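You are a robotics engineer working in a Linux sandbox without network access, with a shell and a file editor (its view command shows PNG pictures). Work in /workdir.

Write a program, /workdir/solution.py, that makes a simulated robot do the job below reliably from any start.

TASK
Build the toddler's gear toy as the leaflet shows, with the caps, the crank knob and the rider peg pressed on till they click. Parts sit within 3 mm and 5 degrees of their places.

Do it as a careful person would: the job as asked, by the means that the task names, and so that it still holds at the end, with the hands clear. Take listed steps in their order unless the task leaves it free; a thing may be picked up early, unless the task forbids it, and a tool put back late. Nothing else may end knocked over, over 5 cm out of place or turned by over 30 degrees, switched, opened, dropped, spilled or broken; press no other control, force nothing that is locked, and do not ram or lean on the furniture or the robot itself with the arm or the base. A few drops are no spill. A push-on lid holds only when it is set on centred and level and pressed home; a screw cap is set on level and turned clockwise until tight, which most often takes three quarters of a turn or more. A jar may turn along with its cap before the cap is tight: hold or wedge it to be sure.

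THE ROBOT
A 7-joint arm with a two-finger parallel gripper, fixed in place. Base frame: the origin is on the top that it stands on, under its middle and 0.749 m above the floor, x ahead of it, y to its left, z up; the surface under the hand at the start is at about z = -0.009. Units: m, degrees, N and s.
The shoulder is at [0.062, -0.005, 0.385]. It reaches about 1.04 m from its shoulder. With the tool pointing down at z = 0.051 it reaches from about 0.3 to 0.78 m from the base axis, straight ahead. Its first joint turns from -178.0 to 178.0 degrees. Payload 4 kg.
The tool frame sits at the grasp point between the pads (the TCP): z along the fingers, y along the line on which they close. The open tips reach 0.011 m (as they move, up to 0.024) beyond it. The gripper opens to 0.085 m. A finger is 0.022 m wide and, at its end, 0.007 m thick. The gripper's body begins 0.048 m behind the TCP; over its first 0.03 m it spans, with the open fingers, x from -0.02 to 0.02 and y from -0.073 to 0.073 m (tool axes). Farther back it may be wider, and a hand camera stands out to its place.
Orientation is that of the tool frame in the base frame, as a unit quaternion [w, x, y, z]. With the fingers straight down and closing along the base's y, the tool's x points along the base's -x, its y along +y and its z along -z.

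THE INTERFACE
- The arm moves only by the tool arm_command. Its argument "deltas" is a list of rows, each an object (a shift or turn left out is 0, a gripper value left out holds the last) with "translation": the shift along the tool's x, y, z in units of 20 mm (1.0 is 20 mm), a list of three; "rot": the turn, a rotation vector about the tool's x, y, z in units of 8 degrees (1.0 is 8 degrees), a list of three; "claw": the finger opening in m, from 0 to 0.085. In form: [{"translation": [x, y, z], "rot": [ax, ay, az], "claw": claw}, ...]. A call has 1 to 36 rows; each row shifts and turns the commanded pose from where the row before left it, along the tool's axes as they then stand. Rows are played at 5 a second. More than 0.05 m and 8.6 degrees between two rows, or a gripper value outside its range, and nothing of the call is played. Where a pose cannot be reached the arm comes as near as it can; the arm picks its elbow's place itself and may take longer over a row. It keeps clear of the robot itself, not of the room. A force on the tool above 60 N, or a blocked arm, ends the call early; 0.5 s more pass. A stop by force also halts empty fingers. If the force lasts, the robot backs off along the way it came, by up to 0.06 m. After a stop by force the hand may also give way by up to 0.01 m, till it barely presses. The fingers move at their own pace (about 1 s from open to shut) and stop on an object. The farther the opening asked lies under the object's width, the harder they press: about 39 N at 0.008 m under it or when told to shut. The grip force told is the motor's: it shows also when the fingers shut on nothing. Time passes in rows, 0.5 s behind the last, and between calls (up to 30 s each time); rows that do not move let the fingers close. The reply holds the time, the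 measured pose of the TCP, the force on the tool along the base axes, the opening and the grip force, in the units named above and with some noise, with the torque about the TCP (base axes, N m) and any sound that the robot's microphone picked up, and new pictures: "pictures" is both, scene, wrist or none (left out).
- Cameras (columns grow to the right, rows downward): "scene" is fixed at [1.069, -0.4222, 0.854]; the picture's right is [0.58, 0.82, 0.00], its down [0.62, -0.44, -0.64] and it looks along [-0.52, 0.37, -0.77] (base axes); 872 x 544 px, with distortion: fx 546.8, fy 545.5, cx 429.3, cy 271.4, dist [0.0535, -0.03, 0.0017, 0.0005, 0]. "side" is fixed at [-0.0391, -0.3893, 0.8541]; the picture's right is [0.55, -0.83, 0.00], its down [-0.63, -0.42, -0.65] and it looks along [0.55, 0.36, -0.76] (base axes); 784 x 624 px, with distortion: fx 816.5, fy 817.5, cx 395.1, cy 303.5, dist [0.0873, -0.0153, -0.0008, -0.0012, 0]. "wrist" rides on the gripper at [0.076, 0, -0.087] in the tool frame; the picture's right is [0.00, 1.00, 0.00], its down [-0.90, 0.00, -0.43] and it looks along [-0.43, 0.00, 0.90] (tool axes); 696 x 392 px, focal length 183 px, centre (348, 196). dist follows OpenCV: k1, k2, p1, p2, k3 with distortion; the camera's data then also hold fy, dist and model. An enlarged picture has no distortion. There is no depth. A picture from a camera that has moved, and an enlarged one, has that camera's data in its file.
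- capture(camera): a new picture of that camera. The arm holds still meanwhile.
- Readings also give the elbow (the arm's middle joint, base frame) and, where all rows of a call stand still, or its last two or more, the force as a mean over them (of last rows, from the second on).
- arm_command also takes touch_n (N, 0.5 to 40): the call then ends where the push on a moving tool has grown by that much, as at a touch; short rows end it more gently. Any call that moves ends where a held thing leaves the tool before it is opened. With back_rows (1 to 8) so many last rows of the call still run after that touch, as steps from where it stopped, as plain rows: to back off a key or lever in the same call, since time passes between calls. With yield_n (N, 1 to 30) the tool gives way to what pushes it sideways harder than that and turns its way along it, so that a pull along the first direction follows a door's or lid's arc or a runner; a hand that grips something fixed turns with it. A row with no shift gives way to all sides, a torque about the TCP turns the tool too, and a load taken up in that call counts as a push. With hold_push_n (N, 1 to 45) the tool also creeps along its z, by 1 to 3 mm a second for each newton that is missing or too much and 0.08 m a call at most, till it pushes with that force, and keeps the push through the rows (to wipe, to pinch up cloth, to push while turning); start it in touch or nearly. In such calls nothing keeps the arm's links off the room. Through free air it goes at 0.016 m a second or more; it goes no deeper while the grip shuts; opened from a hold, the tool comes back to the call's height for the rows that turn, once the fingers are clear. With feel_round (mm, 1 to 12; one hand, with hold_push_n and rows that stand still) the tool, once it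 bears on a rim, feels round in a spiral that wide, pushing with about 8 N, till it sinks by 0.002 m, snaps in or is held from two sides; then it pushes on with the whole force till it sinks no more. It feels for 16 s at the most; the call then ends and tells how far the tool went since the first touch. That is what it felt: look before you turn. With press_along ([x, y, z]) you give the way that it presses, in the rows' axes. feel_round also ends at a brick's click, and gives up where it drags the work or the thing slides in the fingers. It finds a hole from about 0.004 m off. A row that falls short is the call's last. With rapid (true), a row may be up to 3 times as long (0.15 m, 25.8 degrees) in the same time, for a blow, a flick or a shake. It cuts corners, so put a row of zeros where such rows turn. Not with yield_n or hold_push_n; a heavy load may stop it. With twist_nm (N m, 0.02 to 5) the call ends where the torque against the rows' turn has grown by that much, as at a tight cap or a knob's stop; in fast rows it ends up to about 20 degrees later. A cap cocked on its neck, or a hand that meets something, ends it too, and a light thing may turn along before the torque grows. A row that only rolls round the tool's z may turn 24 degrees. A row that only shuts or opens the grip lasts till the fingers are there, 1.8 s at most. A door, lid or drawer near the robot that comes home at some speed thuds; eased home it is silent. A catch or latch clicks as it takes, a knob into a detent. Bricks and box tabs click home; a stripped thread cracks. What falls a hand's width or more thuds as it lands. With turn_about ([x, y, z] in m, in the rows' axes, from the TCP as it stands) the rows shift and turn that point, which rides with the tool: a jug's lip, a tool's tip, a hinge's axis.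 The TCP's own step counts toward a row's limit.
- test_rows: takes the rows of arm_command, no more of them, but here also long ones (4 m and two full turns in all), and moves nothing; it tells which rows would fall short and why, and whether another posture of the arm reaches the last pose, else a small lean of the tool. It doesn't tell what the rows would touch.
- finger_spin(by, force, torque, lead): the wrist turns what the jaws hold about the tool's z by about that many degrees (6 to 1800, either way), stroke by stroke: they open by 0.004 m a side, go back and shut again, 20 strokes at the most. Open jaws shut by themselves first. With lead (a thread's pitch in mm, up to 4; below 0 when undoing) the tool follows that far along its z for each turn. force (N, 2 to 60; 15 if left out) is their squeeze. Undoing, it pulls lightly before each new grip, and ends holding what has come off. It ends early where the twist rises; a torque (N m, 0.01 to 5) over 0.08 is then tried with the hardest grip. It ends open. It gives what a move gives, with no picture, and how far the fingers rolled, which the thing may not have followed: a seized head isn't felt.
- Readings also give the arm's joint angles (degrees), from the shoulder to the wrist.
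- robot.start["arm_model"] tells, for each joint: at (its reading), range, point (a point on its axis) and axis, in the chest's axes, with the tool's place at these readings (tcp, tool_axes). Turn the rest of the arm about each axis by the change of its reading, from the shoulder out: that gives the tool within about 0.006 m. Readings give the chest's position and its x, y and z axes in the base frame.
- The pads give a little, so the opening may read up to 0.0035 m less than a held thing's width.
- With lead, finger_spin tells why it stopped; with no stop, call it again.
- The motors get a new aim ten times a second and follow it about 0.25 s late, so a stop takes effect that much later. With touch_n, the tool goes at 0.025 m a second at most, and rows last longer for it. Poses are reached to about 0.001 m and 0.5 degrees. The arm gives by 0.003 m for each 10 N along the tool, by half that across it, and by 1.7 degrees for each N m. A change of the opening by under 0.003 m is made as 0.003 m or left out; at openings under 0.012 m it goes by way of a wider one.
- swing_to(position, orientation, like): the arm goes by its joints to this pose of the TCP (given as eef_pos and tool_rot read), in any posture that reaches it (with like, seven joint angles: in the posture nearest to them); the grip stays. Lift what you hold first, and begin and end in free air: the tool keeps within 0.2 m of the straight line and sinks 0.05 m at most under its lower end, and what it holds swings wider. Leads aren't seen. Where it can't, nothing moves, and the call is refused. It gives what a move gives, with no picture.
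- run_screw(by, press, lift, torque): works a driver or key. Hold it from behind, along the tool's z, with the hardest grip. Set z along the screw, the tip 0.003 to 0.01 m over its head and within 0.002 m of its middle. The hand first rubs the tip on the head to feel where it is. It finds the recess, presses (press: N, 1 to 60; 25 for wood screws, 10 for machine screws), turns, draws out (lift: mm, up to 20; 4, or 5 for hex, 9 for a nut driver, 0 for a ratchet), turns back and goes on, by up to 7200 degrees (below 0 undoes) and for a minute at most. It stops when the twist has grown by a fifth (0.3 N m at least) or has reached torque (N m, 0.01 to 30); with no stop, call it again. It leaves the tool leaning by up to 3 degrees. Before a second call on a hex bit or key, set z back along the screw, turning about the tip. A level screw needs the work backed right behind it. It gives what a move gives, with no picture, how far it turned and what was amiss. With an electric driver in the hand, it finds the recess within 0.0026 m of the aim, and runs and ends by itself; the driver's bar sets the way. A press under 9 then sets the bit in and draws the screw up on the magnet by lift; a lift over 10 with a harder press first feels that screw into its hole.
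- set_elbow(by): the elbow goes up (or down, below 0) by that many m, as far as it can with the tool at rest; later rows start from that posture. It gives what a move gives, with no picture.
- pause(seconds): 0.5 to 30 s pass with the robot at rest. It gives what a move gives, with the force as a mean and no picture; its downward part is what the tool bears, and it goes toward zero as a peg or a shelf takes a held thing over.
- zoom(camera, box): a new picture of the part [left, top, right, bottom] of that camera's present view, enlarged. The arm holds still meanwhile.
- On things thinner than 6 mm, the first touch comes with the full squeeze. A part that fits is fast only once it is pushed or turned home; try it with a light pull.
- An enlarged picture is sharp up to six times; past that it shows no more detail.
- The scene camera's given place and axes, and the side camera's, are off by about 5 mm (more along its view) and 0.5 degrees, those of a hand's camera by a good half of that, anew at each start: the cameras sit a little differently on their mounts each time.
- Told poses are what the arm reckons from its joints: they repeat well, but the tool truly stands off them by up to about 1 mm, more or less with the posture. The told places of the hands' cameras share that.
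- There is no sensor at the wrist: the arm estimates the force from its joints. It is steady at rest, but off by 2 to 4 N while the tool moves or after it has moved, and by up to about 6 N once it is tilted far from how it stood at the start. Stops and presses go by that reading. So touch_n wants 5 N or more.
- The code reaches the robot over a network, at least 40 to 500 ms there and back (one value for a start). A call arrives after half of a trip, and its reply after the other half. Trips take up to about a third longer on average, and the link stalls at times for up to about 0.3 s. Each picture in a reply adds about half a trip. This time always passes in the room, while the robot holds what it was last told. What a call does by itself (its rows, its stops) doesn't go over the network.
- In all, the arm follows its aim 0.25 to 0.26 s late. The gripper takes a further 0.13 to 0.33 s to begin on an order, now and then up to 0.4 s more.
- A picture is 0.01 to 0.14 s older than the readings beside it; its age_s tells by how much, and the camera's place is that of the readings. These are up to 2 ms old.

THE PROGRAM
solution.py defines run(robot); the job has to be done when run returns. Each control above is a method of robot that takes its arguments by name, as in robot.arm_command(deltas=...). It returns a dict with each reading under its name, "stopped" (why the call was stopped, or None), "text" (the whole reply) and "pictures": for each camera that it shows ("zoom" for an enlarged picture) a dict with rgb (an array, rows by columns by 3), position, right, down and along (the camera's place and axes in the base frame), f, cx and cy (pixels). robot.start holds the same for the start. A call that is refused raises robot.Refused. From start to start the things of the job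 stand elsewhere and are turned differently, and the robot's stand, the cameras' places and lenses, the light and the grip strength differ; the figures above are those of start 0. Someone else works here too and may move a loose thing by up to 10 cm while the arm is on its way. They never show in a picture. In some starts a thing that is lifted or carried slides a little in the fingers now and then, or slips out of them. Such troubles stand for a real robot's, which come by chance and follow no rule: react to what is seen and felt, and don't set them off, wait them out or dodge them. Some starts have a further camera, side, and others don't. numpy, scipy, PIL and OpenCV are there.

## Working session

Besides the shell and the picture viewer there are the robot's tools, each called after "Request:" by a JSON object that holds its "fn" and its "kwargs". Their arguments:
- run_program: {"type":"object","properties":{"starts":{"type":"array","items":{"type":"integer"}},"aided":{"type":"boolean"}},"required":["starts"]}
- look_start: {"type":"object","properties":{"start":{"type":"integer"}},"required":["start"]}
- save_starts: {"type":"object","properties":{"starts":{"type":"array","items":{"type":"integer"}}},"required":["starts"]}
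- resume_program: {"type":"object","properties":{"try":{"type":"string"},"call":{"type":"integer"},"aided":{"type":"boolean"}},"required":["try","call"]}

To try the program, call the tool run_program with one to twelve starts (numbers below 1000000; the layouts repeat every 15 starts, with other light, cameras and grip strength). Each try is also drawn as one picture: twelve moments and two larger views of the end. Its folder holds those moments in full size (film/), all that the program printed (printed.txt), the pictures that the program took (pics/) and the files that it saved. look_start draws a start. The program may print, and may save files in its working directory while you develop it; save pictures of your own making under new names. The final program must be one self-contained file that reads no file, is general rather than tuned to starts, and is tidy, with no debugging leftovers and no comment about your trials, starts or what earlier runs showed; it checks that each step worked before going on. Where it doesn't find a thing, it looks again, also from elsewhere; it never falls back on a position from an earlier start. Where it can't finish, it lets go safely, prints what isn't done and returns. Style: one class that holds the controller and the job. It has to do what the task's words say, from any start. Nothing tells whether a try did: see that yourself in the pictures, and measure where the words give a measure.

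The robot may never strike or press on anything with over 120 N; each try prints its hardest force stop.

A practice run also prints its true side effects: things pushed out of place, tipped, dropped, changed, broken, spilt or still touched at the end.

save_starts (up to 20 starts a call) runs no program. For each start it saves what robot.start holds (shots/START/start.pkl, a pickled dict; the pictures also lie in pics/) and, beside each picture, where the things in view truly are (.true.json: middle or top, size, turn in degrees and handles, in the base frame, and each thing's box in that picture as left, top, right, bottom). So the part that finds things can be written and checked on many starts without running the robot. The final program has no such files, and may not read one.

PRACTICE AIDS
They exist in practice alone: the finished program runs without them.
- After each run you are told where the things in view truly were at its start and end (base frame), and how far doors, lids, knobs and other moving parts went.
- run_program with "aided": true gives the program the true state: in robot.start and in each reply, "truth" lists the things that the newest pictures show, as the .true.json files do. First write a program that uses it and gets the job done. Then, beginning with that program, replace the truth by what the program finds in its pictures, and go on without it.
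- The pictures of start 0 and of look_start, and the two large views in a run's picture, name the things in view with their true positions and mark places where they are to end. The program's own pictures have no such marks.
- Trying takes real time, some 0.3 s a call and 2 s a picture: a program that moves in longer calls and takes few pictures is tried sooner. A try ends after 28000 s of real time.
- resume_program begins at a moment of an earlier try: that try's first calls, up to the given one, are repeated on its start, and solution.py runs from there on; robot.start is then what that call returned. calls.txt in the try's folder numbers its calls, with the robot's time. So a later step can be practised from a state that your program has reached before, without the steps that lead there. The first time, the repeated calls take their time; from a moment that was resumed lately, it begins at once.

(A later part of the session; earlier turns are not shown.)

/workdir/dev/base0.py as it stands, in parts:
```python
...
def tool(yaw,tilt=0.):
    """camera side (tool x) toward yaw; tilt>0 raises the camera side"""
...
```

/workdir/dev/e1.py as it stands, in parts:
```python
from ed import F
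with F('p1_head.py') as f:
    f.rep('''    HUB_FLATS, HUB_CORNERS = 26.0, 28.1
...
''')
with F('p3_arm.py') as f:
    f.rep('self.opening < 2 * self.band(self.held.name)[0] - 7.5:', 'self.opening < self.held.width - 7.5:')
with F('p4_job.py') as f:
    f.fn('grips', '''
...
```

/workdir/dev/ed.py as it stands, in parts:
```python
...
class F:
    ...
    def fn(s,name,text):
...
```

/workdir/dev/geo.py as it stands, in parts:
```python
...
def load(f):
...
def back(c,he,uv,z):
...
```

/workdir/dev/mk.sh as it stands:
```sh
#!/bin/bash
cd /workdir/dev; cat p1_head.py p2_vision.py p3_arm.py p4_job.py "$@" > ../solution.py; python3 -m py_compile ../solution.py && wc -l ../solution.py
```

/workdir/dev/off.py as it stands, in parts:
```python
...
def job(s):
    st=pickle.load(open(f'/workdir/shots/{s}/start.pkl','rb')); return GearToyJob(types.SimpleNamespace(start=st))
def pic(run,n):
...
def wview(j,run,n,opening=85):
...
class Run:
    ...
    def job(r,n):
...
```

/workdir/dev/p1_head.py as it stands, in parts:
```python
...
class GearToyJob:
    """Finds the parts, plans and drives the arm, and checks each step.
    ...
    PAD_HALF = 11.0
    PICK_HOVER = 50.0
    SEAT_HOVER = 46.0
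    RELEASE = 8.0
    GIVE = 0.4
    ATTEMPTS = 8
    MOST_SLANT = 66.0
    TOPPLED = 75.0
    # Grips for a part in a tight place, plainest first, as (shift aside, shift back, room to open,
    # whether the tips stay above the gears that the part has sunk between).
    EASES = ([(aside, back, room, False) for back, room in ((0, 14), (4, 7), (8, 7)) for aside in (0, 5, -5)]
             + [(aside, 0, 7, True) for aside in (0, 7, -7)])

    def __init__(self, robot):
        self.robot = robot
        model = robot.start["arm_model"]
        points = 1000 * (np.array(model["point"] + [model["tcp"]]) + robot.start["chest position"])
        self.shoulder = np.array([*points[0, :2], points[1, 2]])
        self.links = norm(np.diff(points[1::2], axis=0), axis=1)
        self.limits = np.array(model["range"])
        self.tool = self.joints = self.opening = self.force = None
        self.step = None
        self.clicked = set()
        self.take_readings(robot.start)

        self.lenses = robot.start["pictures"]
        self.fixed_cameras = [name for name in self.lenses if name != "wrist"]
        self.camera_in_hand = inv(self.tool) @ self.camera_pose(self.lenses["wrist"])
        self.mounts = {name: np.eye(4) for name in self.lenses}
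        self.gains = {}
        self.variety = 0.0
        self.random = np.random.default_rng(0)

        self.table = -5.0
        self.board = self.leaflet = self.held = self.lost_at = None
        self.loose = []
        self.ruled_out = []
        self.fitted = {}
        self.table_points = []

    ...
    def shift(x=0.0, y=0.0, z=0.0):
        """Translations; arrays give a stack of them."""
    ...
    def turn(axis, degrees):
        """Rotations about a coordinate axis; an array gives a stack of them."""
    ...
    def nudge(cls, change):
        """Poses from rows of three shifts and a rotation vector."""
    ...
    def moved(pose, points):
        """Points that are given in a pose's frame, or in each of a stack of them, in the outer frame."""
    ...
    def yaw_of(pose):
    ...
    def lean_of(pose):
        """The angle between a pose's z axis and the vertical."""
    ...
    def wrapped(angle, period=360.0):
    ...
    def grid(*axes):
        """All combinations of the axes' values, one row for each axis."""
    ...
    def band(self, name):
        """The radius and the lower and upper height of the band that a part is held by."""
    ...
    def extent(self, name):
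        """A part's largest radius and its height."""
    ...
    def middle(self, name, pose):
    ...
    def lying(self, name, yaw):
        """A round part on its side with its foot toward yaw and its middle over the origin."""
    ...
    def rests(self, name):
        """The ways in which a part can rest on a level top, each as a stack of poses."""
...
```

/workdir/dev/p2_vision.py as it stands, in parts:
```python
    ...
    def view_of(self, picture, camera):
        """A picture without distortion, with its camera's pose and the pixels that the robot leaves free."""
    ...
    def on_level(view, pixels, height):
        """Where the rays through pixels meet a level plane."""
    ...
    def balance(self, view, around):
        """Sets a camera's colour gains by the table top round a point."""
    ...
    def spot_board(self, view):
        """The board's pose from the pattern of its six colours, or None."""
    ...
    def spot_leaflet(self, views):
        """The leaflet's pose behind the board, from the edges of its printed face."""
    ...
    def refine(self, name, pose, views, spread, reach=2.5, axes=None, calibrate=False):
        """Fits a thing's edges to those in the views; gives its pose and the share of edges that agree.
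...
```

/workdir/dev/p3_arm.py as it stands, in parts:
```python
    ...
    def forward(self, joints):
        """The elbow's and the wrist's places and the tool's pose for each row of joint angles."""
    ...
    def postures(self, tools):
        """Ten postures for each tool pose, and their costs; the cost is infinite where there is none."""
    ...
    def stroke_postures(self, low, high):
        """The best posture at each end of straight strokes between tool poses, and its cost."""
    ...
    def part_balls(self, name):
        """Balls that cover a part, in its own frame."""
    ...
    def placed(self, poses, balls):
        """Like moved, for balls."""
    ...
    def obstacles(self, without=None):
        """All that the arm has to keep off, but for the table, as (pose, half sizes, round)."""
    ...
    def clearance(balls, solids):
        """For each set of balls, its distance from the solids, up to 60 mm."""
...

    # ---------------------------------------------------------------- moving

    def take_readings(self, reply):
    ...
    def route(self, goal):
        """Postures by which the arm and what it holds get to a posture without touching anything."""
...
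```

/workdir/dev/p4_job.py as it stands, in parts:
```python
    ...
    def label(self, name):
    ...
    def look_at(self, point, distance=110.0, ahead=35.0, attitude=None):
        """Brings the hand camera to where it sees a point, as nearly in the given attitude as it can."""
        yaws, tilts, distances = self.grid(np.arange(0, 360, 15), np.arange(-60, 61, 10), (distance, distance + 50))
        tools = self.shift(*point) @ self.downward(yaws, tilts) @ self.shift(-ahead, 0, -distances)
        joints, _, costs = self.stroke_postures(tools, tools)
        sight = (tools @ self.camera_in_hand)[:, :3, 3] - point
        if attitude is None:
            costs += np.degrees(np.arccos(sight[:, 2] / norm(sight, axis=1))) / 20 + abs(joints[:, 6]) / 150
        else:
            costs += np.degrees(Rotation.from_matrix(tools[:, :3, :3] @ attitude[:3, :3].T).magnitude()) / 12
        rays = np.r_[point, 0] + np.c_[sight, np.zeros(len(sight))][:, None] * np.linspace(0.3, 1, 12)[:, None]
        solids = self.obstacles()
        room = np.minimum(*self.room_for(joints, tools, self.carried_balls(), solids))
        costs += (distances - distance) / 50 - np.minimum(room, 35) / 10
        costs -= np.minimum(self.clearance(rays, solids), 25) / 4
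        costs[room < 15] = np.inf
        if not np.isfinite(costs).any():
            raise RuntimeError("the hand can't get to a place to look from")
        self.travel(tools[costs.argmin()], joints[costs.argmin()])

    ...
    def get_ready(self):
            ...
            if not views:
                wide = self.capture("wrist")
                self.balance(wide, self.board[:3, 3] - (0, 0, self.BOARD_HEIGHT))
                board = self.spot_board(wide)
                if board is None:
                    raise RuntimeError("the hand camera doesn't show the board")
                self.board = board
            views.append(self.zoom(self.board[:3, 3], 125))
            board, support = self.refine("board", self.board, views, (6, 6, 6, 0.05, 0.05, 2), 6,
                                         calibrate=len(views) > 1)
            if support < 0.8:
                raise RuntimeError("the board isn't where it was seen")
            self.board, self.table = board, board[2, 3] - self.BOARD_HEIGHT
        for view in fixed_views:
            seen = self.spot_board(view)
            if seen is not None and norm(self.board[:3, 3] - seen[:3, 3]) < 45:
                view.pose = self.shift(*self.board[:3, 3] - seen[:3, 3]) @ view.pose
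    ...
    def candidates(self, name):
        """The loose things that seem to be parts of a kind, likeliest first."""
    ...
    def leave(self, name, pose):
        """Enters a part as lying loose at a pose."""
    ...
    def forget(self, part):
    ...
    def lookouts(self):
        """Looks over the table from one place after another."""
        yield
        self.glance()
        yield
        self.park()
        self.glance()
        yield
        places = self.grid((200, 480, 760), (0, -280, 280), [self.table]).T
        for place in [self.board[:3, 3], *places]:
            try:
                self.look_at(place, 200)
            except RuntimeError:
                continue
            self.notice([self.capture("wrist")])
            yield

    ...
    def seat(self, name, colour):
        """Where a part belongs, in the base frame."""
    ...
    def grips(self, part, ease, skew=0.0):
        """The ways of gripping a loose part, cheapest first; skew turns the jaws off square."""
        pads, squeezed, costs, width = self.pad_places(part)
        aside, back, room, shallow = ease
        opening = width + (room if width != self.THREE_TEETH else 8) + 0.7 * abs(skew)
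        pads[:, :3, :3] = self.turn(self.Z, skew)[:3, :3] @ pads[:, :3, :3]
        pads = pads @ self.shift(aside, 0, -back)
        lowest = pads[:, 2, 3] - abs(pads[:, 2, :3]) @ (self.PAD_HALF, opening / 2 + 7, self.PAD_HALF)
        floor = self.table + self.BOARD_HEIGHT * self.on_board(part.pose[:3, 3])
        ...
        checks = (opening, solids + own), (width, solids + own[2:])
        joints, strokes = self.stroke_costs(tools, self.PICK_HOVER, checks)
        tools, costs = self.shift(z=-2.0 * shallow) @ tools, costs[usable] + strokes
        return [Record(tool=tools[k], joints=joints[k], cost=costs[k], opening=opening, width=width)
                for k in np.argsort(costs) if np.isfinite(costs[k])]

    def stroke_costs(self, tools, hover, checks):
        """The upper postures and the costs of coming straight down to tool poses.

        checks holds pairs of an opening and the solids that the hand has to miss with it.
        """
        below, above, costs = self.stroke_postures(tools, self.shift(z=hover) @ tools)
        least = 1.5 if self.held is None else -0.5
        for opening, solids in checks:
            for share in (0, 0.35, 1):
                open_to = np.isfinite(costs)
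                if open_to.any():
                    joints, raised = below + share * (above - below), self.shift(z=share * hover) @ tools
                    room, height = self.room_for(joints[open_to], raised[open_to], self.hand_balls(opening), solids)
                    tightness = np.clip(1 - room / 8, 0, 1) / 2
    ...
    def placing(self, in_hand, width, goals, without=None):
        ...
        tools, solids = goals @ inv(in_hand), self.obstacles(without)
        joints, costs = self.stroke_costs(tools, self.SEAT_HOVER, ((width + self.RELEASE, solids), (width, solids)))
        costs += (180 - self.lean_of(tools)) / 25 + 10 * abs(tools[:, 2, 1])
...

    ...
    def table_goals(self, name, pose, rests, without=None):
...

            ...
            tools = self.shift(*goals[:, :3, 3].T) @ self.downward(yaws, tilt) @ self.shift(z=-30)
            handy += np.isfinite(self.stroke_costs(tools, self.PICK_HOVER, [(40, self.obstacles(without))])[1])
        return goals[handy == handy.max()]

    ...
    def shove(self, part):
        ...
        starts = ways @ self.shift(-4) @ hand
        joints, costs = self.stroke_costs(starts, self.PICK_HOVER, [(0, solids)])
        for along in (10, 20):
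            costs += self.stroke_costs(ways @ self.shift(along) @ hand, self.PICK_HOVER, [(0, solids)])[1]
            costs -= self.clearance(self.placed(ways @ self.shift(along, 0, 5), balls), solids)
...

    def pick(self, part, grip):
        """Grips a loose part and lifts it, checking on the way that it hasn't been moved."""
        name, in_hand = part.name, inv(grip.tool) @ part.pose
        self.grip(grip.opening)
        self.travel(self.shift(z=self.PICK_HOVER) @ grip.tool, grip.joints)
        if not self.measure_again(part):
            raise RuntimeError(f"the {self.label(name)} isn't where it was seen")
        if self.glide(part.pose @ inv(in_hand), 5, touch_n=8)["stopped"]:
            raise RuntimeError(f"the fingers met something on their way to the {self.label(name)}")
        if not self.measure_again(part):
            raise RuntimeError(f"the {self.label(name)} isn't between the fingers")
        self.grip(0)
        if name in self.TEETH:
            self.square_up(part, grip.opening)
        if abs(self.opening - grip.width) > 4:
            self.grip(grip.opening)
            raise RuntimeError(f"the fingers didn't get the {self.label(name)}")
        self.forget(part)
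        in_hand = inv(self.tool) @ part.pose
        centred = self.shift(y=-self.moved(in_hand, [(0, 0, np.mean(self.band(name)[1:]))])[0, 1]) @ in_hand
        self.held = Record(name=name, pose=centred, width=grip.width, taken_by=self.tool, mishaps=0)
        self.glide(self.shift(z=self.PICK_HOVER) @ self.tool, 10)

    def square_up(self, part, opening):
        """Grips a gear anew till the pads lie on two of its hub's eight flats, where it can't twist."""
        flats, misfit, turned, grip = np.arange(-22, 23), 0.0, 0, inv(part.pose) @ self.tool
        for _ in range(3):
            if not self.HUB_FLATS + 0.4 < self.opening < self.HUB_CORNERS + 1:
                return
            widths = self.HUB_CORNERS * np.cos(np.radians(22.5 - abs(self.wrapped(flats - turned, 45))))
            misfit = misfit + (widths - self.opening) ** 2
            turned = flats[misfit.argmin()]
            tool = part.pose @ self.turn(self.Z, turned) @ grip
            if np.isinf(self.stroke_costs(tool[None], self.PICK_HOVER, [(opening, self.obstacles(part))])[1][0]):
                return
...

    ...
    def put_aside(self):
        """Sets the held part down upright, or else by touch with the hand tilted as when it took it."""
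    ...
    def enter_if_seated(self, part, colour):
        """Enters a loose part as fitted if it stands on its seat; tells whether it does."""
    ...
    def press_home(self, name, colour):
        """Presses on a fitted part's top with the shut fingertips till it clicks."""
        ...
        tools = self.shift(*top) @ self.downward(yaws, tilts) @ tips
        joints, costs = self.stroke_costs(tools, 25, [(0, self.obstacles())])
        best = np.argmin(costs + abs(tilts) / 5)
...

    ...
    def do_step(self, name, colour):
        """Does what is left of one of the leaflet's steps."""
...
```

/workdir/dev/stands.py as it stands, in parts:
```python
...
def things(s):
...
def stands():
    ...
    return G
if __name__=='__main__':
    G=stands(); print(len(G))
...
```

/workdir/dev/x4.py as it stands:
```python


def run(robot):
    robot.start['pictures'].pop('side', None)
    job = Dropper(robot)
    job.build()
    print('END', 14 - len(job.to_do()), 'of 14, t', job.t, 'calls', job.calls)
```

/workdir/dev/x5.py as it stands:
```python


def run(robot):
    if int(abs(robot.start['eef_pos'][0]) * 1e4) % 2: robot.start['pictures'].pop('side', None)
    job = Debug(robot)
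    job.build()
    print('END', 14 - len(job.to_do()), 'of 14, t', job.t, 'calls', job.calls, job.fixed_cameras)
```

View /workdir/tmp/m.png

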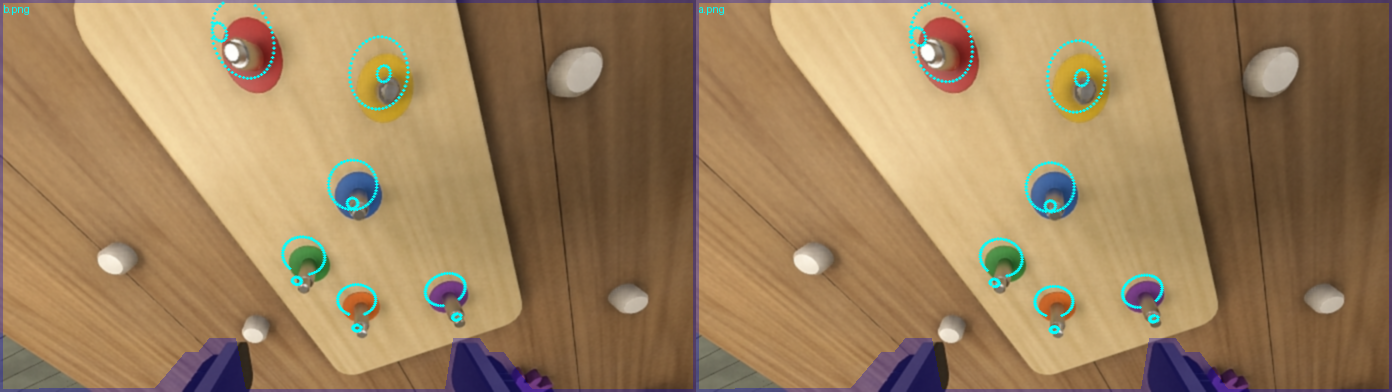

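```bash
cd /workdir/dev; cat > /tmp/t2.py <<'E'
exec(open('/workdir/dev/off.py').read())
sets=[('034_start209',[6,7,10,14,81],job(209))]
for s in (100,101,103,104,108):
    R=f'033_start{s}'; ids=sorted(int(os.path.basename(f).split('_')[0]) for f in glob.glob(f'/workdir/runs/{R}/pics/*.png') if ('wrist' in f or 'zoom' in f) and '/000_' not in f)[:5]
    sets.append((R,ids,GearToyJob(types.SimpleNamespace(start=pickle.load(open(f'/workdir/runs/{R}/start.pkl','rb'))))))
rng=np.random.default_rng(1)
def run(j,R,ids,err,reaches):
    j.mounts['wrist']=np.eye(4); j.table=-5.
    def view(n):
        v=wview(j,R,n); v.told=v.told@err; v.pose=v.told@j.mounts['wrist']; return v
    v=j.view_of(j.lenses['scene'],'scene'); j.balance(v,j.on_level(v,v.centre,j.table)); j.board=j.spot_board(v)
    w=view(ids[0]); j.balance(w,j.board[:3,3]-(0,0,21.5)); j.board=j.spot_board(w); views=[]; out=[]
    if j.board is None: return [0],None
    for n in ids[1:]:
        views.append(view(n))
        for r in reaches: j.board,s=j.refine('board',j.board,views,(6,6,6,.05,.05,2),r,calibrate=len(views)>1)
        out.append(round(s,2))
    return out,j.mounts['wrist']
for R,ids,j in sets:
    o,true=run(j,R,ids,np.eye(4),(20,12,6)); print(R,o,true[:3,3],j.board[:3,3]); true=true.copy()
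    for k in range(4):
        e=rng.normal(size=6)*(2,2,4,.3,.3,.3); e*=4/norm(e/(2,2,4,.3,.3,.3)); err=true@inv(j.nudge(e))
        print('  ',e[:3],*[f'{rs} {min(run(j,R,ids,err,rs)[0])} z {j.board[2,3]:.2f} |' for rs in ((6,),(20,),(20,6))])
E
time python3 /tmp/t2.py
```

```text
034_start209 [np.float64(0.96), np.float64(0.95), np.float64(0.97), np.float64(0.97)] [-0.77  1.57 -8.16] [296.92 399.36  19.83]
   [1.45 3.45 2.78] (6,) 0.54 z 27.93 | (20,) 0.95 z 19.84 | (20, 6) 0.95 z 19.85 |
   [-4.01  4.34  5.45] (6,) 0.95 z 19.81 | (20,) 0.95 z 19.81 | (20, 6) 0.95 z 19.83 |
   [-5.28 -1.17 -6.91] (6,) 0.74 z 19.49 | (20,) 0.95 z 19.85 | (20, 6) 0.96 z 19.84 |
   [-3.37 -1.11  0.07] (6,) 0.91 z 19.83 | (20,) 0.92 z 19.83 | (20, 6) 0.91 z 19.84 |
033_start100 [np.float64(0.97), np.float64(0.96), np.float64(0.97), np.float64(0.97)] [-4.3   1.86  3.15] [496.46 201.87  17.52]
   [-6.48 -4.51 -0.83] (6,) 0.68 z 17.52 | (20,) 0.96 z 17.52 | (20, 6) 0.96 z 17.52 |
   [ 5.13 -2.7  -1.83] (6,) 0.4 z 16.07 | (20,) 0.95 z 17.51 | (20, 6) 0.94 z 17.51 |
   [-1.84 -5.9   1.2 ] (6,) 0.46 z 26.25 | (20,) 0.96 z 17.51 | (20, 6) 0.95 z 17.51 |
   [-0.53 -6.98 -1.45] (6,) 0.55 z 17.51 | (20,) 0.96 z 17.52 | (20, 6) 0.96 z 17.52 |
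033_start101 [np.float64(0.95), np.float64(0.95), np.float64(0.95), np.float64(0.96)] [ 0.5   0.79 -3.12] [ 401.09 -117.65   16.17]
   [2.89 4.33 3.12] (6,) 0.4 z 19.30 | (20,) 0.95 z 16.17 | (20, 6) 0.95 z 16.17 |
   [ 3.35 -4.08  6.96] (6,) 0.95 z 16.18 | (20,) 0.95 z 16.17 | (20, 6) 0.95 z 16.18 |
   [ 0.27  1.37 -9.89] (6,) 0.59 z 9.42 | (20,) 0.94 z 16.17 | (20, 6) 0.94 z 16.17 |
   [  0.84   2.72 -11.79] (6,) 0.58 z 7.66 | (20,) 0.95 z 16.17 | (20, 6) 0.95 z 16.17 |
033_start103 [np.float64(0.91), np.float64(0.93), np.float64(0.95), np.float64(0.95)] [-4.12 -1.99 -1.95] [ 462.7  -134.98   19.7 ]
   [-3.09  2.87  1.93] (6,) 0.93 z 19.71 | (20,) 0.93 z 19.71 | (20, 6) 0.93 z 19.70 |
   [-0.4  -1.61  5.58] (6,) 0.6 z 19.70 | (20,) 0.93 z 19.71 | (20, 6) 0.93 z 19.70 |
   [ 4.91  3.78 -7.12] (6,) 0.4 z 16.95 | (20,) 0.9 z 19.71 | (20, 6) 0.9 z 19.70 |
   [ 2.63  0.77 -0.57] (6,) 0.91 z 19.71 | (20,) 0.92 z 19.71 | (20, 6) 0.91 z 19.71 |
033_start104 [np.float64(0.95), np.float64(0.97), np.float64(0.96), np.float64(0.96)] [-0.29  2.77 -4.23] [566.09 138.77  11.61]
   [ -0.61   0.14 -12.5 ] (6,) 0.64 z 4.53 | (20,) 0.95 z 11.61 | (20, 6) 0.95 z 11.60 |
   [-0.44  2.36  8.59] (6,) 0.74 z 11.60 | (20,) 0.96 z 11.60 | (20, 6) 0.96 z 11.61 |
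   [ 6.73 -0.43 -5.29] (6,) 0.76 z 11.59 | (20,) 0.95 z 11.61 | (20, 6) 0.95 z 11.61 |
   [ 0.18  0.07 -7.63] (6,) 0.74 z 11.60 | (20,) 0.94 z 11.61 | (20, 6) 0.94 z 11.61 |
033_start108 [np.float64(0.97), np.float64(0.96), np.float64(0.97), np.float64(0.97)] [ 0.3   1.85 -4.31] [453.41 293.12  14.72]
   [ 2.83 -2.83 -9.15] (6,) 0.44 z 7.36 | (20,) 0.95 z 14.72 | (20, 6) 0.95 z 14.72 |
   [-5.53  2.6  -7.43] (6,) 0.68 z 9.97 | (20,) 0.96 z 14.72 | (20, 6) 0.96 z 14.72 |
   [-2.3   1.58 -2.  ] (6,) 0.97 z 14.73 | (20,) 0.96 z 14.73 | (20, 6) 0.96 z 14.73 |
   [ 0.02 -4.2  -8.17] (6,) 0.42 z 7.88 | (20,) 0.94 z 14.72 | (20, 6) 0.94 z 14.72 |
real	0m45.825s
user	0m45.818s
sys	0m0.546s
```

```bash
cd /workdir/dev; cat ed.py; sed -n '300,$p' p1_head.py; mkdir -p bak/034; cp p?_*.py bak/034/; python3 - <<'E'
def rep(f,a,b,n=1):
    s=open(f).read(); assert s.count(a)==n,(a,s.count(a)); open(f,'w').write(s.replace(a,b))
H,A,J='p1_head.py','p3_arm.py','p4_job.py'
rep(H,'''    # Grips for a part in a tight place, plainest first, as (shift aside, shift back, room to open,
    # whether the tips stay above the gears that the part has sunk between).
    EASES = ([(aside, back, room, False) for back, room in ((0, 14), (4, 7), (8, 7)) for aside in (0, 5, -5)]
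             + [(aside, 0, 7, True) for aside in (0, 7, -7)])
''','''    # Ways in which the hand leaves a part's place, as (up, back); the flat ones lead out from under the plinth.
    EXITS = [(PICK_HOVER, 0), (35, 65), (10, 100)]
    # Grips for a part in a tight place, plainest first, as (shift aside, shift back, room to open,
    # whether the tips stay above the gears that the part has sunk between, exit).
    EASES = ([(0, 0, 14, False, way) for way in EXITS]
             + [(aside, back, 7, False, way) for way in EXITS for back in (0, 4, 8) for aside in (0, 5, -5)]
             + [(aside, 0, 7, True, way) for way in EXITS[:1] for aside in (0, 7, -7)])
''')
rep(J,'(6, 6, 6, 0.05, 0.05, 2), 6,','(6, 6, 6, 0.05, 0.05, 2), 20,')
rep(A,'''    # ---------------------------------------------------------------- moving
''','''    def sight_room(self, tools, point, solids):
        """For each tool pose, how far the hand camera's line of sight to a point stays from the solids."""
        sight = np.c_[(tools @ self.camera_in_hand)[:, :3, 3] - point, np.zeros(len(tools))]
        return self.clearance(np.r_[point, 0] + sight[:, None] * np.linspace(0.3, 1, 12)[:, None], solids)

    # ---------------------------------------------------------------- moving
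''')
rep(J,'''        rays = np.r_[point, 0] + np.c_[sight, np.zeros(len(sight))][:, None] * np.linspace(0.3, 1, 12)[:, None]
''','')
rep(J,'''        sight = (tools @ self.camera_in_hand)[:, :3, 3] - point
        if attitude is None:
''','''        if attitude is None:
            sight = (tools @ self.camera_in_hand)[:, :3, 3] - point
''')
rep(J,'np.minimum(self.clearance(rays, solids), 25)','np.minimum(self.sight_room(tools, point, solids), 25)')
rep(J,'''        for place in [self.board[:3, 3], *places]:
''','''        (x, y, _), (half_x, half_y, _), _ = self.PLINTH[0]
        under_plinth = np.array([x + half_x / 2, y + half_y * 3 / 4, self.table])
        for place in [self.board[:3, 3], *places, under_plinth]:
''')
rep(J,'aside, back, room, shallow = ease','aside, back, room, shallow, way = ease')
rep(J,'''        joints, strokes = self.stroke_costs(tools, self.PICK_HOVER, checks)
        tools, costs = self.shift(z=-2.0 * shallow) @ tools, costs[usable] + strokes
        return [Record(tool=tools[k], joints=joints[k], cost=costs[k], opening=opening, width=width)
                for k in np.argsort(costs) if np.isfinite(costs[k])]

    def stroke_costs(self, tools, hover, checks):
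        """The upper postures and the costs of coming straight down to tool poses.

        checks holds pairs of an opening and the solids that the hand has to miss with it.
        """
        below, above, costs = self.stroke_postures(tools, self.shift(z=hover) @ tools)
        least = 1.5 if self.held is None else -0.5
        for opening, solids in checks:
            for share in (0, 0.35, 1):
                open_to = np.isfinite(costs)
                if open_to.any():
                    joints, raised = below + share * (above - below), self.shift(z=share * hover) @ tools
''','''        joints, strokes = self.stroke_costs(tools, checks, *way)
        exits = self.exits(tools, *way)
        costs = costs[usable] + strokes + self.access_costs(part, tools, exits, solids)
        tools = self.shift(z=-2.0 * shallow) @ tools
        return [Record(tool=tools[k], exit=self.shift(*exits[k]), joints=joints[k], cost=costs[k],
                       opening=opening, width=width) for k in np.argsort(costs) if np.isfinite(costs[k])]

    @staticmethod
    def exits(tools, up, back):
        """The shifts that take tool poses up, and back toward where the hand leans."""
        leaning = tools[:, :3, 2] * (-1, -1, 0)
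        return (0, 0, up) + back * leaning / np.maximum(norm(leaning, axis=1, keepdims=True), 0.2)

    def access_costs(self, part, tools, exits, solids):
        """The costs of grips for having the part in sight and for getting it out without touching anything."""
        balls = self.placed(part.pose, self.part_balls(part.name))
        rooms = np.array([self.clearance(self.placed(self.shift(*share * exits.T), balls), solids)
                          for share in (0, 0.2, 0.4, 0.7, 1)])
        sight = self.sight_room(tools, self.middle(part.name, part.pose), solids)
        free = (rooms.min(0) > np.minimum(rooms[0], 10) - 2) & (sight > 0)
        return np.where(free, np.maximum(15 - sight, 0) / 4, np.inf)

    def stroke_costs(self, tools, checks, up, back=0.0):
        """The upper postures and the costs of coming to tool poses in a straight line, from up and back.

        checks holds pairs of an opening and the solids that the hand has to miss with it.
        """
        exits = self.exits(tools, up, back).T
        below, above, costs = self.stroke_postures(tools, self.shift(*exits) @ tools)
        least = 1.5 if self.held is None else -0.5
        for opening, solids in checks:
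            for share in (0, 0.2, 0.4, 0.7, 1) if back else (0, 0.35, 1):
                open_to = np.isfinite(costs)
                if open_to.any():
                    joints, raised = below + share * (above - below), self.shift(*share * exits) @ tools
''')
rep(J,'self.stroke_costs(tools, self.SEAT_HOVER, ((width + self.RELEASE, solids), (width, solids)))','self.stroke_costs(tools, ((width + self.RELEASE, solids), (width, solids)), self.SEAT_HOVER)')
rep(J,'self.stroke_costs(tools, self.PICK_HOVER, [(40, self.obstacles(without))])','self.stroke_costs(tools, [(40, self.obstacles(without))], self.PICK_HOVER)')
rep(J,'self.stroke_costs(starts, self.PICK_HOVER, [(0, solids)])','self.stroke_costs(starts, [(0, solids)], self.PICK_HOVER)')
rep(J,'@ hand, self.PICK_HOVER, [(0, solids)])','@ hand, [(0, solids)], self.PICK_HOVER)')
rep(J,'self.stroke_costs(tool[None], self.PICK_HOVER, [(opening, self.obstacles(part))])','self.stroke_costs(tool[None], [(opening, self.obstacles(part))], self.PICK_HOVER)')
rep(J,'self.stroke_costs(tools, 25, [(0, self.obstacles())])','self.stroke_costs(tools, [(0, self.obstacles())], 25)')
E
grep -n "stroke_costs\|PICK_HOVER" p?_*.py x3.py x4.py
```

```text
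import re
class F:
    def __init__(s,n): s.n='/workdir/dev/'+n; s.s=open(s.n).read()
    def __enter__(s): return s
    def __exit__(s,*a):
        if a[0] is None: open(s.n,'w').write(s.s)
    def rep(s,a,b):
        assert s.s.count(a)==1,(s.s.count(a),a); s.s=s.s.replace(a,b)
    def fn(s,name,text):
        m=re.search(r'(    @\w+\n)?    def '+name+r'\(.*?\n(?=\n(    def |    @|    # ---|\ndef )|\n*\Z)',s.s,re.S); assert m,name
        s.s=s.s[:m.start()]+(text.lstrip('\n') if text else '')+s.s[m.end()+(not text):]
            edges = self.gear_edges(name, eye) if name in self.TEETH else self.round_edges(name, eye)
        points = self.moved(pose, edges[:, :3])
        cells = np.round(self.project(view, points) / self.scale(view, pose[:3, 3]))
        distinct = np.sort(np.unique(cells, axis=0, return_index=True)[1])
        return edges[distinct][self.shows(view, points[distinct])]

    def solids(self, name, pose, margin):
        """A part as an obstacle: cylinders, each as (pose, half sizes, round)."""
        radius, low, high = self.band(name)
        if name in self.TEETH:
            pieces = [(0, self.extent(name)[0], 0, low), (0, radius, low, self.HUB_TOP)]
            if name in self.PIN_RADIUS:
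                pieces.append((self.PIN_RADIUS[name], 5, low, self.PIN_TOP))
        elif name == "cap":
            pieces = [(0, radius, 0, self.extent(name)[1])]
        else:
            pieces = [(0, 9, 0, self.extent(name)[1]), (0, radius, low - 3, high + 3)]
        return [(pose @ self.shift(x, 0, (z0 + z1) / 2), np.array([r, r, (z1 - z0) / 2]) + margin, True)
                for x, r, z0, z1 in pieces]

p1_head.py:67:    PICK_HOVER = 50.0
p1_head.py:75:    EXITS = [(PICK_HOVER, 0), (35, 65), (10, 100)]
p4_job.py:272:        joints, strokes = self.stroke_costs(tools, checks, *way)
p4_job.py:294:    def stroke_costs(self, tools, checks, up, back=0.0):
p4_job.py:318:        joints, costs = self.stroke_costs(tools, ((width + self.RELEASE, solids), (width, solids)), self.SEAT_HOVER)
p4_job.py:367:            handy += np.isfinite(self.stroke_costs(tools, [(40, self.obstacles(without))], self.PICK_HOVER)[1])
p4_job.py:411:        joints, costs = self.stroke_costs(starts, [(0, solids)], self.PICK_HOVER)
p4_job.py:413:            costs += self.stroke_costs(ways @ self.shift(along) @ hand, [(0, solids)], self.PICK_HOVER)[1]
p4_job.py:419:        self.travel(self.shift(z=self.PICK_HOVER) @ starts[best], joints[best])
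p4_job.py:422:        self.glide(self.shift(z=self.PICK_HOVER) @ self.tool, 10)
p4_job.py:428:        self.travel(self.shift(z=self.PICK_HOVER) @ grip.tool, grip.joints)
p4_job.py:445:        self.glide(self.shift(z=self.PICK_HOVER) @ self.tool, 10)
p4_job.py:457:            if np.isinf(self.stroke_costs(tool[None], [(opening, self.obstacles(part))], self.PICK_HOVER)[1][0]):
p4_job.py:502:        self.carry(goal, -0.5 if measured else -self.PICK_HOVER, 3)
p4_job.py:512:            tool = self.shift(*(0, 0, self.PICK_HOVER) - self.held.taken_by[:3, 3]) @ self.held.taken_by
p4_job.py:638:        joints, costs = self.stroke_costs(tools, [(0, self.obstacles())], 25)
```

```bash
cd /workdir/dev; python3 - <<'E'
from ed import F
with F('p4_job.py') as f:
    f.rep('''        exits = self.exits(tools, *way)
        costs = costs[usable] + strokes + self.access_costs(part, tools, exits, solids)
        tools = self.shift(z=-2.0 * shallow) @ tools
        return [Record(tool=tools[k], exit=self.shift(*exits[k]), joints=joints[k], cost=costs[k],
                       opening=opening, width=width) for k in np.argsort(costs) if np.isfinite(costs[k])]
''','''        costs = costs[usable] + strokes + self.access_costs(part, tools, solids, *way)
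        tools = self.shift(z=-2.0 * shallow) @ tools
        return [Record(tool=tools[k], way=way, joints=joints[k], cost=costs[k], opening=opening, width=width)
                for k in np.argsort(costs) if np.isfinite(costs[k])]
''')
    f.fn('exits','''
    def way_out(self, tools, up, back):
        """The shifts that take tool poses up, and back toward where the hand leans."""
        leaning = -tools[..., :2, 2]
        return self.shift(*back * (leaning / np.maximum(norm(leaning, axis=-1, keepdims=True), 0.2)).T, up)
''')
    f.fn('access_costs','''
    def access_costs(self, part, tools, solids, up, back):
        """The costs of grips for having the part in sight and for getting it out without touching anything."""
        balls = self.placed(part.pose, self.part_balls(part.name))
        rooms = np.array([self.clearance(self.placed(self.way_out(tools, share * up, share * back), balls), solids)
                          for share in (0, 0.2, 0.4, 0.7, 1)])
        sight = self.sight_room(tools, self.middle(part.name, part.pose), solids)
        free = (rooms.min(0) > np.minimum(rooms[0], 10) - 2) & (sight > 0)
        return np.where(free, np.maximum(15 - sight, 0) / 4, np.inf)
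''')
    f.rep('''        exits = self.exits(tools, up, back).T
        below, above, costs = self.stroke_postures(tools, self.shift(*exits) @ tools)
''','''        below, above, costs = self.stroke_postures(tools, self.way_out(tools, up, back) @ tools)
''')
    f.rep('''                    joints, raised = below + share * (above - below), self.shift(*share * exits) @ tools
''','''                    joints = below + share * (above - below)
                    raised = self.way_out(tools, share * up, share * back) @ tools
''')
    f.fn('pick','''
    def pick(self, part, grip):
        """Grips a loose part and lifts it, checking on the way that it hasn't been moved."""
        hover, on_part = self.way_out(grip.tool, *grip.way) @ grip.tool, inv(part.pose) @ grip.tool
        self.grip(grip.opening)
        self.travel(hover, grip.joints)
        if not self.measure_again(part):
            raise RuntimeError(f"the {self.label(part.name)} isn't where it was seen")
        try:
            self.take_hold(part, grip, part.pose @ on_part)
        except RuntimeError:
            self.glide(hover, touch_n=15)
            raise
        self.glide(self.way_out(self.tool, *grip.way) @ self.tool)

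    def take_hold(self, part, grip, tool):
        """Moves the open fingers round a loose part and shuts them on it."""
        name = part.name
        if self.glide(tool, 5, touch_n=8)["stopped"]:
            raise RuntimeError(f"the fingers met something on their way to the {self.label(name)}")
        if not self.measure_again(part):
            raise RuntimeError(f"the {self.label(name)} isn't between the fingers")
        self.grip(0)
        if name in self.TEETH:
            self.square_up(part, grip)
        if abs(self.opening - grip.width) > 4:
            self.grip(grip.opening)
            raise RuntimeError(f"the fingers didn't get the {self.label(name)}")
        self.forget(part)
        in_hand = inv(self.tool) @ part.pose
        centred = self.shift(y=-self.moved(in_hand, [(0, 0, np.mean(self.band(name)[1:]))])[0, 1]) @ in_hand
        self.held = Record(name=name, pose=centred, width=grip.width, taken_by=self.tool, mishaps=0)
''')
    f.fn('square_up','''
    def square_up(self, part, grip):
        """Grips a gear anew till the pads lie on two of its hub's eight flats, where it can't twist."""
        flats, misfit, turned, on_part = np.arange(-22, 23), 0.0, 0, inv(part.pose) @ self.tool
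        for _ in range(3):
            if not self.HUB_FLATS + 0.4 < self.opening < self.HUB_CORNERS + 1:
                return
            widths = self.HUB_CORNERS * np.cos(np.radians(22.5 - abs(self.wrapped(flats - turned, 45))))
            misfit = misfit + (widths - self.opening) ** 2
            turned = flats[misfit.argmin()]
            tool = part.pose @ self.turn(self.Z, turned) @ on_part
            if np.isinf(self.stroke_costs(tool[None], [(grip.opening, self.obstacles(part))], *grip.way)[1][0]):
                return
            self.grip(grip.opening)
            self.glide(tool)
            self.grip(0)
''')
with F('p1_head.py') as f:
    f.s=f.s.replace('EXITS','WAYS_OUT').replace("has sunk between, exit)","has sunk between, way out)")
E
./mk.sh; cat > dry.py <<'E'
"""planner dry run on true poses: python dry.py real | synth N seed"""
exec(open('/workdir/dev/off.py').read())
from stands import things,stands,tname
class Dry(GearToyJob):
    def travel(s,tool,joints): s.route(joints); s.tool,s.joints=tool,joints
    def glide(s,goal,*a,**k):
        q,c=s.postures(goal[None]); d=abs(q[0]-s.joints).max(1); s.joints=q[0,d.argmin()]; s.tool=goal; return {'stopped':None}
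    def grip(s,o): s.opening=o if o else s.w
    def measure_again(s,p): return True
    def measure_held(s): return 0
    def measure_board(s,*a): pass
    def square_up(s,*a): pass
    def slide_on(s,goal): s.glide(goal@inv(s.held.pose)); s.clicked.add(s.step)
    def check_seated(s,p,c): assert s.enter_if_seated(p,c)
    def press(s,*a): s.clicked.add(s.step); return 20
    def shove(s,p): raise RuntimeError('shove')
    def pick(s,p,g):
        s.w=g.width
        if g.way[1]: s.notes.append(f'{p.name}:way{g.way[1]}')
        super().pick(p,g); s.w=0
    def set_down(s,*a,**k): s.notes.append(f'{s.held.name}:stage'); super().set_down(*a,**k)
    def find(s,name):
        p=min(s.candidates(name),key=lambda p:norm(p.pose[:3,3]-s.tool[:3,3])/2000-p.overlap); s.look_at(s.middle(name,p.pose))
        if s.sight_room(s.tool[None],s.middle(name,p.pose),s.obstacles(p))[0]<5: s.notes.append(f'{name}:HIDDEN')
        return p
def setup(s,T=None):
    st=pickle.load(open(f'/workdir/shots/{s}/start.pkl','rb')); j=Dry(types.SimpleNamespace(start=st)); j.notes=[]; j.w=0
    th=things(s); b=[t for t in th if tname(t)=='board'][0]; j.table=b['foot_top_z'][0]*1e3
    j.board=j.shift(*np.array(b['centre'][:2])*1e3,j.table+21.5)@j.turn(2,b['yaw'])
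    j.leaflet=j.spot_leaflet([j.view_of(st['pictures'][c],c) for c in j.fixed_cameras])
    for t in th:
        n=tname(t)
        if n in('board','leaflet'): continue
        at=j.shift(*np.array(t['centre'][:2])*1e3,j.table)
        j.leave(n,at@(j.lying(n,t['yaw']) if t['tilt']>45 else j.turn(2,t['yaw']))).overlap=.9
    if T is not None:
        T=T(j); j.fixed_cameras=[]; j.board=T@j.board; j.leaflet=T@j.leaflet
        for p in j.loose: p.pose=T@p.pose
        j.joints=np.array([0,8,0,92,0,80,0.]); j.tool=j.forward(j.joints[None])[2][0]
    corners=j.moved(j.board,j.grid(*[(-h,h) for h in j.BOARD_HALF],[0]).T)
    j.table_points=[np.zeros(3),*corners,*j.moved(j.leaflet,j.LEAFLET)]+[p.pose[:3,3] for p in j.loose]
    return j
def go(j):
    t=time.time()
    for step in j.STEPS:
        for a in range(4):
            j.variety=.4*max(a-1,0)
            try:
                if a==2 and j.held is not None: j.put_aside()
                j.do_step(*step)
                if step[0] in j.PROUD: j.press_home(*step)
                break
            except RuntimeError as e:
                j.notes.append(f'!{step[0]}: {str(e)[:45]}')
        else:
            j.notes.append('FAILED '+str([p.pose[:2,3].round() for p in j.candidates(step[0])])); break
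    return f'{time.time()-t:.0f}s '+'; '.join(j.notes)
if __name__=='__main__':
    G=stands()
    if sys.argv[1]=='real':
        for k in sorted(G)[int(sys.argv[2])::2]: print(G[k][0],go(setup(G[k][0])),flush=True)
    elif sys.argv[1]=='synth':
        rng=np.random.default_rng(int(sys.argv[3])); boards=[k[1:] for k in G]; n=0
        while n<int(sys.argv[2]):
            s=int(rng.integers(15)); x,y,yaw=boards[rng.integers(len(boards))]; d=(rng.normal(size=3)*(30,30,3)).round()
            j=setup(s,lambda j:j.shift(x*1e3+d[0],y*1e3+d[1],j.board[2,3])@j.turn(2,yaw+d[2])@inv(j.board))
            if any(norm(p.pose[:2,3])<128+j.extent(p.name)[0]+25*(p.name in('knob','rider')) or norm(p.pose[:2,3]-(62,0))>930 for p in j.loose): continue
            n+=1; print(s,(x*1e3+d[0].item(),y*1e3+d[1].item(),yaw+d[2].item()),go(j),flush=True)
E
export OMP_NUM_THREADS=1 OPENBLAS_NUM_THREADS=1; (python3 dry.py real 0 > /tmp/r0 2>&1 &  python3 dry.py real 1 > /tmp/r1 2>&1; wait); cat /tmp/r0 /tmp/r1
```

```text
1728 ../solution.py
0 19s 
2 17s knob:stage; rider:stage
3 18s knob:stage
5 20s knob:stage
7 19s knob:stage
9 20s yellow:way65; rider:stage
10 20s rider:stage
12 20s knob:stage
59 23s orange:way65; orange:stage; knob:stage; rider:stage
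44 22s knob:stage; rider:stage
1 20s 
32 19s knob:stage; rider:stage
4 19s rider:stage
6 19s rider:stage
8 19s rider:stage
415 20s rider:stage
11 21s knob:stage; rider:stage
13 20s rider:stage
314 20s yellow:way65; rider:stage
14 20s knob:stage; rider:stage
```

```bash
cd /workdir/dev; export OMP_NUM_THREADS=1 OPENBLAS_NUM_THREADS=1; (timeout 570 python3 dry.py synth 26 1 > /tmp/r0 2>&1 & timeout 570 python3 dry.py synth 26 2 > /tmp/r1 2>&1; wait); cat /tmp/r0 /tmp/r1 | wc -l; cat /tmp/r0 /tmp/r1 | sed -E 's/; (knob|rider):stage//g; s/(knob|rider):stage//' | grep -v -E "s $" | cut -c1-330
```

```text
52
7 (525.0, 210.0, -11.0) 19s yellow:way65
9 (509.0, 201.0, -5.0) 22s cap:stage
11 (433.0, 95.0, -8.0) 25s yellow:way65; yellow:stage
10 (451.0, 205.0, -7.0) 21s red:way65
11 (280.0, 398.0, -96.0) 22s ; rider:way65
10 (299.0, 363.0, -94.0) 22s rider:way65
13 (538.0, 11.0, -16.0) 20s blue:way65
8 (400.0, 202.0, -122.0) 21s orange:way65
14 (393.0, -98.0, -62.0) 19s yellow:way65
7 (482.0, -124.0, -54.0) 20s yellow:way65
14 (444.0, 285.0, 10.0) 22s yellow:way65
13 (439.0, 240.0, -127.0) 20s ; rider:way65
1 (339.0, 375.0, -92.0) 21s green:way65; green:stage
2 (473.0, 231.0, -5.0) 19s purple:stage
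```

```bash
cd /workdir/dev; cat > /tmp/t3.py <<'E'
import sys; sys.path.insert(0,'/workdir/dev')
from dry import *
rng=np.random.default_rng(int(sys.argv[1])); n=0
while n<24:
    s=int(rng.integers(15)); j=setup(s); step=j.STEPS[rng.choice([0,1,2,3,4,5,6,6,6,12,12,13,13])]
    for st in j.STEPS[:j.STEPS.index(step)]:
        j.fitted[st]=inv(j.board)@j.seat(*st); j.forget(j.candidates(st[0])[0]); j.clicked.add(st)
    for p in j.candidates(step[0]): j.forget(p)
    x,y=rng.uniform((20,-140),(135,235)).round(); R=j.rests(step[0]); r=R[rng.integers(len(R)) if step[0] not in j.TEETH else 0]
    pose=j.shift(x,y,j.table)@r[rng.integers(len(r))]
    if j.clearance(j.placed(pose,j.part_balls(step[0])),j.obstacles())<-2: continue
    j.leave(step[0],pose); j.STEPS=[step]; n+=1
    print(s,step[0],x,y,f'lean {j.lean_of(pose):.0f} yaw {j.yaw_of(pose):.0f}',go(j)[:150],flush=True)
E
export OMP_NUM_THREADS=1 OPENBLAS_NUM_THREADS=1; (timeout 570 python3 /tmp/t3.py 1 > /tmp/r0 2>&1 & timeout 570 python3 /tmp/t3.py 2 > /tmp/r1 2>&1; wait); cat /tmp/r0 /tmp/r1 | wc -l;  cat /tmp/r0 /tmp/r1 | grep -E "!|HID|Err"
```

```text
43
3 orange 69.0 170.0 lean 0 yaw 9 12s !orange: shove; !orange: shove; !orange: shove; !orange: shove; FAILED [array([ 69., 170.])]
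6 cap 23.0 143.0 lean 90 yaw 150 56s !cap: shove; !cap: shove; !cap: shove; !cap: shove; FAILED [array([ 15., 147.])]
12 cap 79.0 142.0 lean 90 yaw 0 54s !cap: shove; !cap: shove; !cap: shove; !cap: shove; FAILED [array([ 88., 142.])]
4 rider 94.0 130.0 lean 0 yaw 0 135s !rider: shove; !rider: shove; !rider: shove; !rider: shove; FAILED [array([ 94., 130.])]
13 knob 100.0 -92.0 lean 0 yaw 0 136s !knob: shove; !knob: shove; !knob: shove; !knob: shove; FAILED [array([100., -92.])]
4 cap 34.0 135.0 lean 90 yaw -60 53s !cap: shove; !cap: shove; !cap: shove; !cap: shove; FAILED [array([ 38., 127.])]
12 green 54.0 165.0 lean 0 yaw 15 12s !green: shove; !green: shove; !green: shove; !green: shove; FAILED [array([ 54., 165.])]
7 yellow 43.0 192.0 lean 0 yaw 23 13s !yellow: shove; !yellow: shove; !yellow: shove; !yellow: shove; FAILED [array([ 43., 192.])]
5 knob 88.0 147.0 lean 85 yaw -40 70s !knob: shove; !knob: shove; !knob: shove; !knob: shove; FAILED [array([108., 130.])]
12 green 21.0 195.0 lean 0 yaw 5 14s !green: shove; !green: shove; !green: shove; !green: shove; FAILED [array([ 21., 195.])]
```

```bash
cd /workdir/dev; ./mk.sh dbg.py x5.py
```

```text
1819 ../solution.py
```

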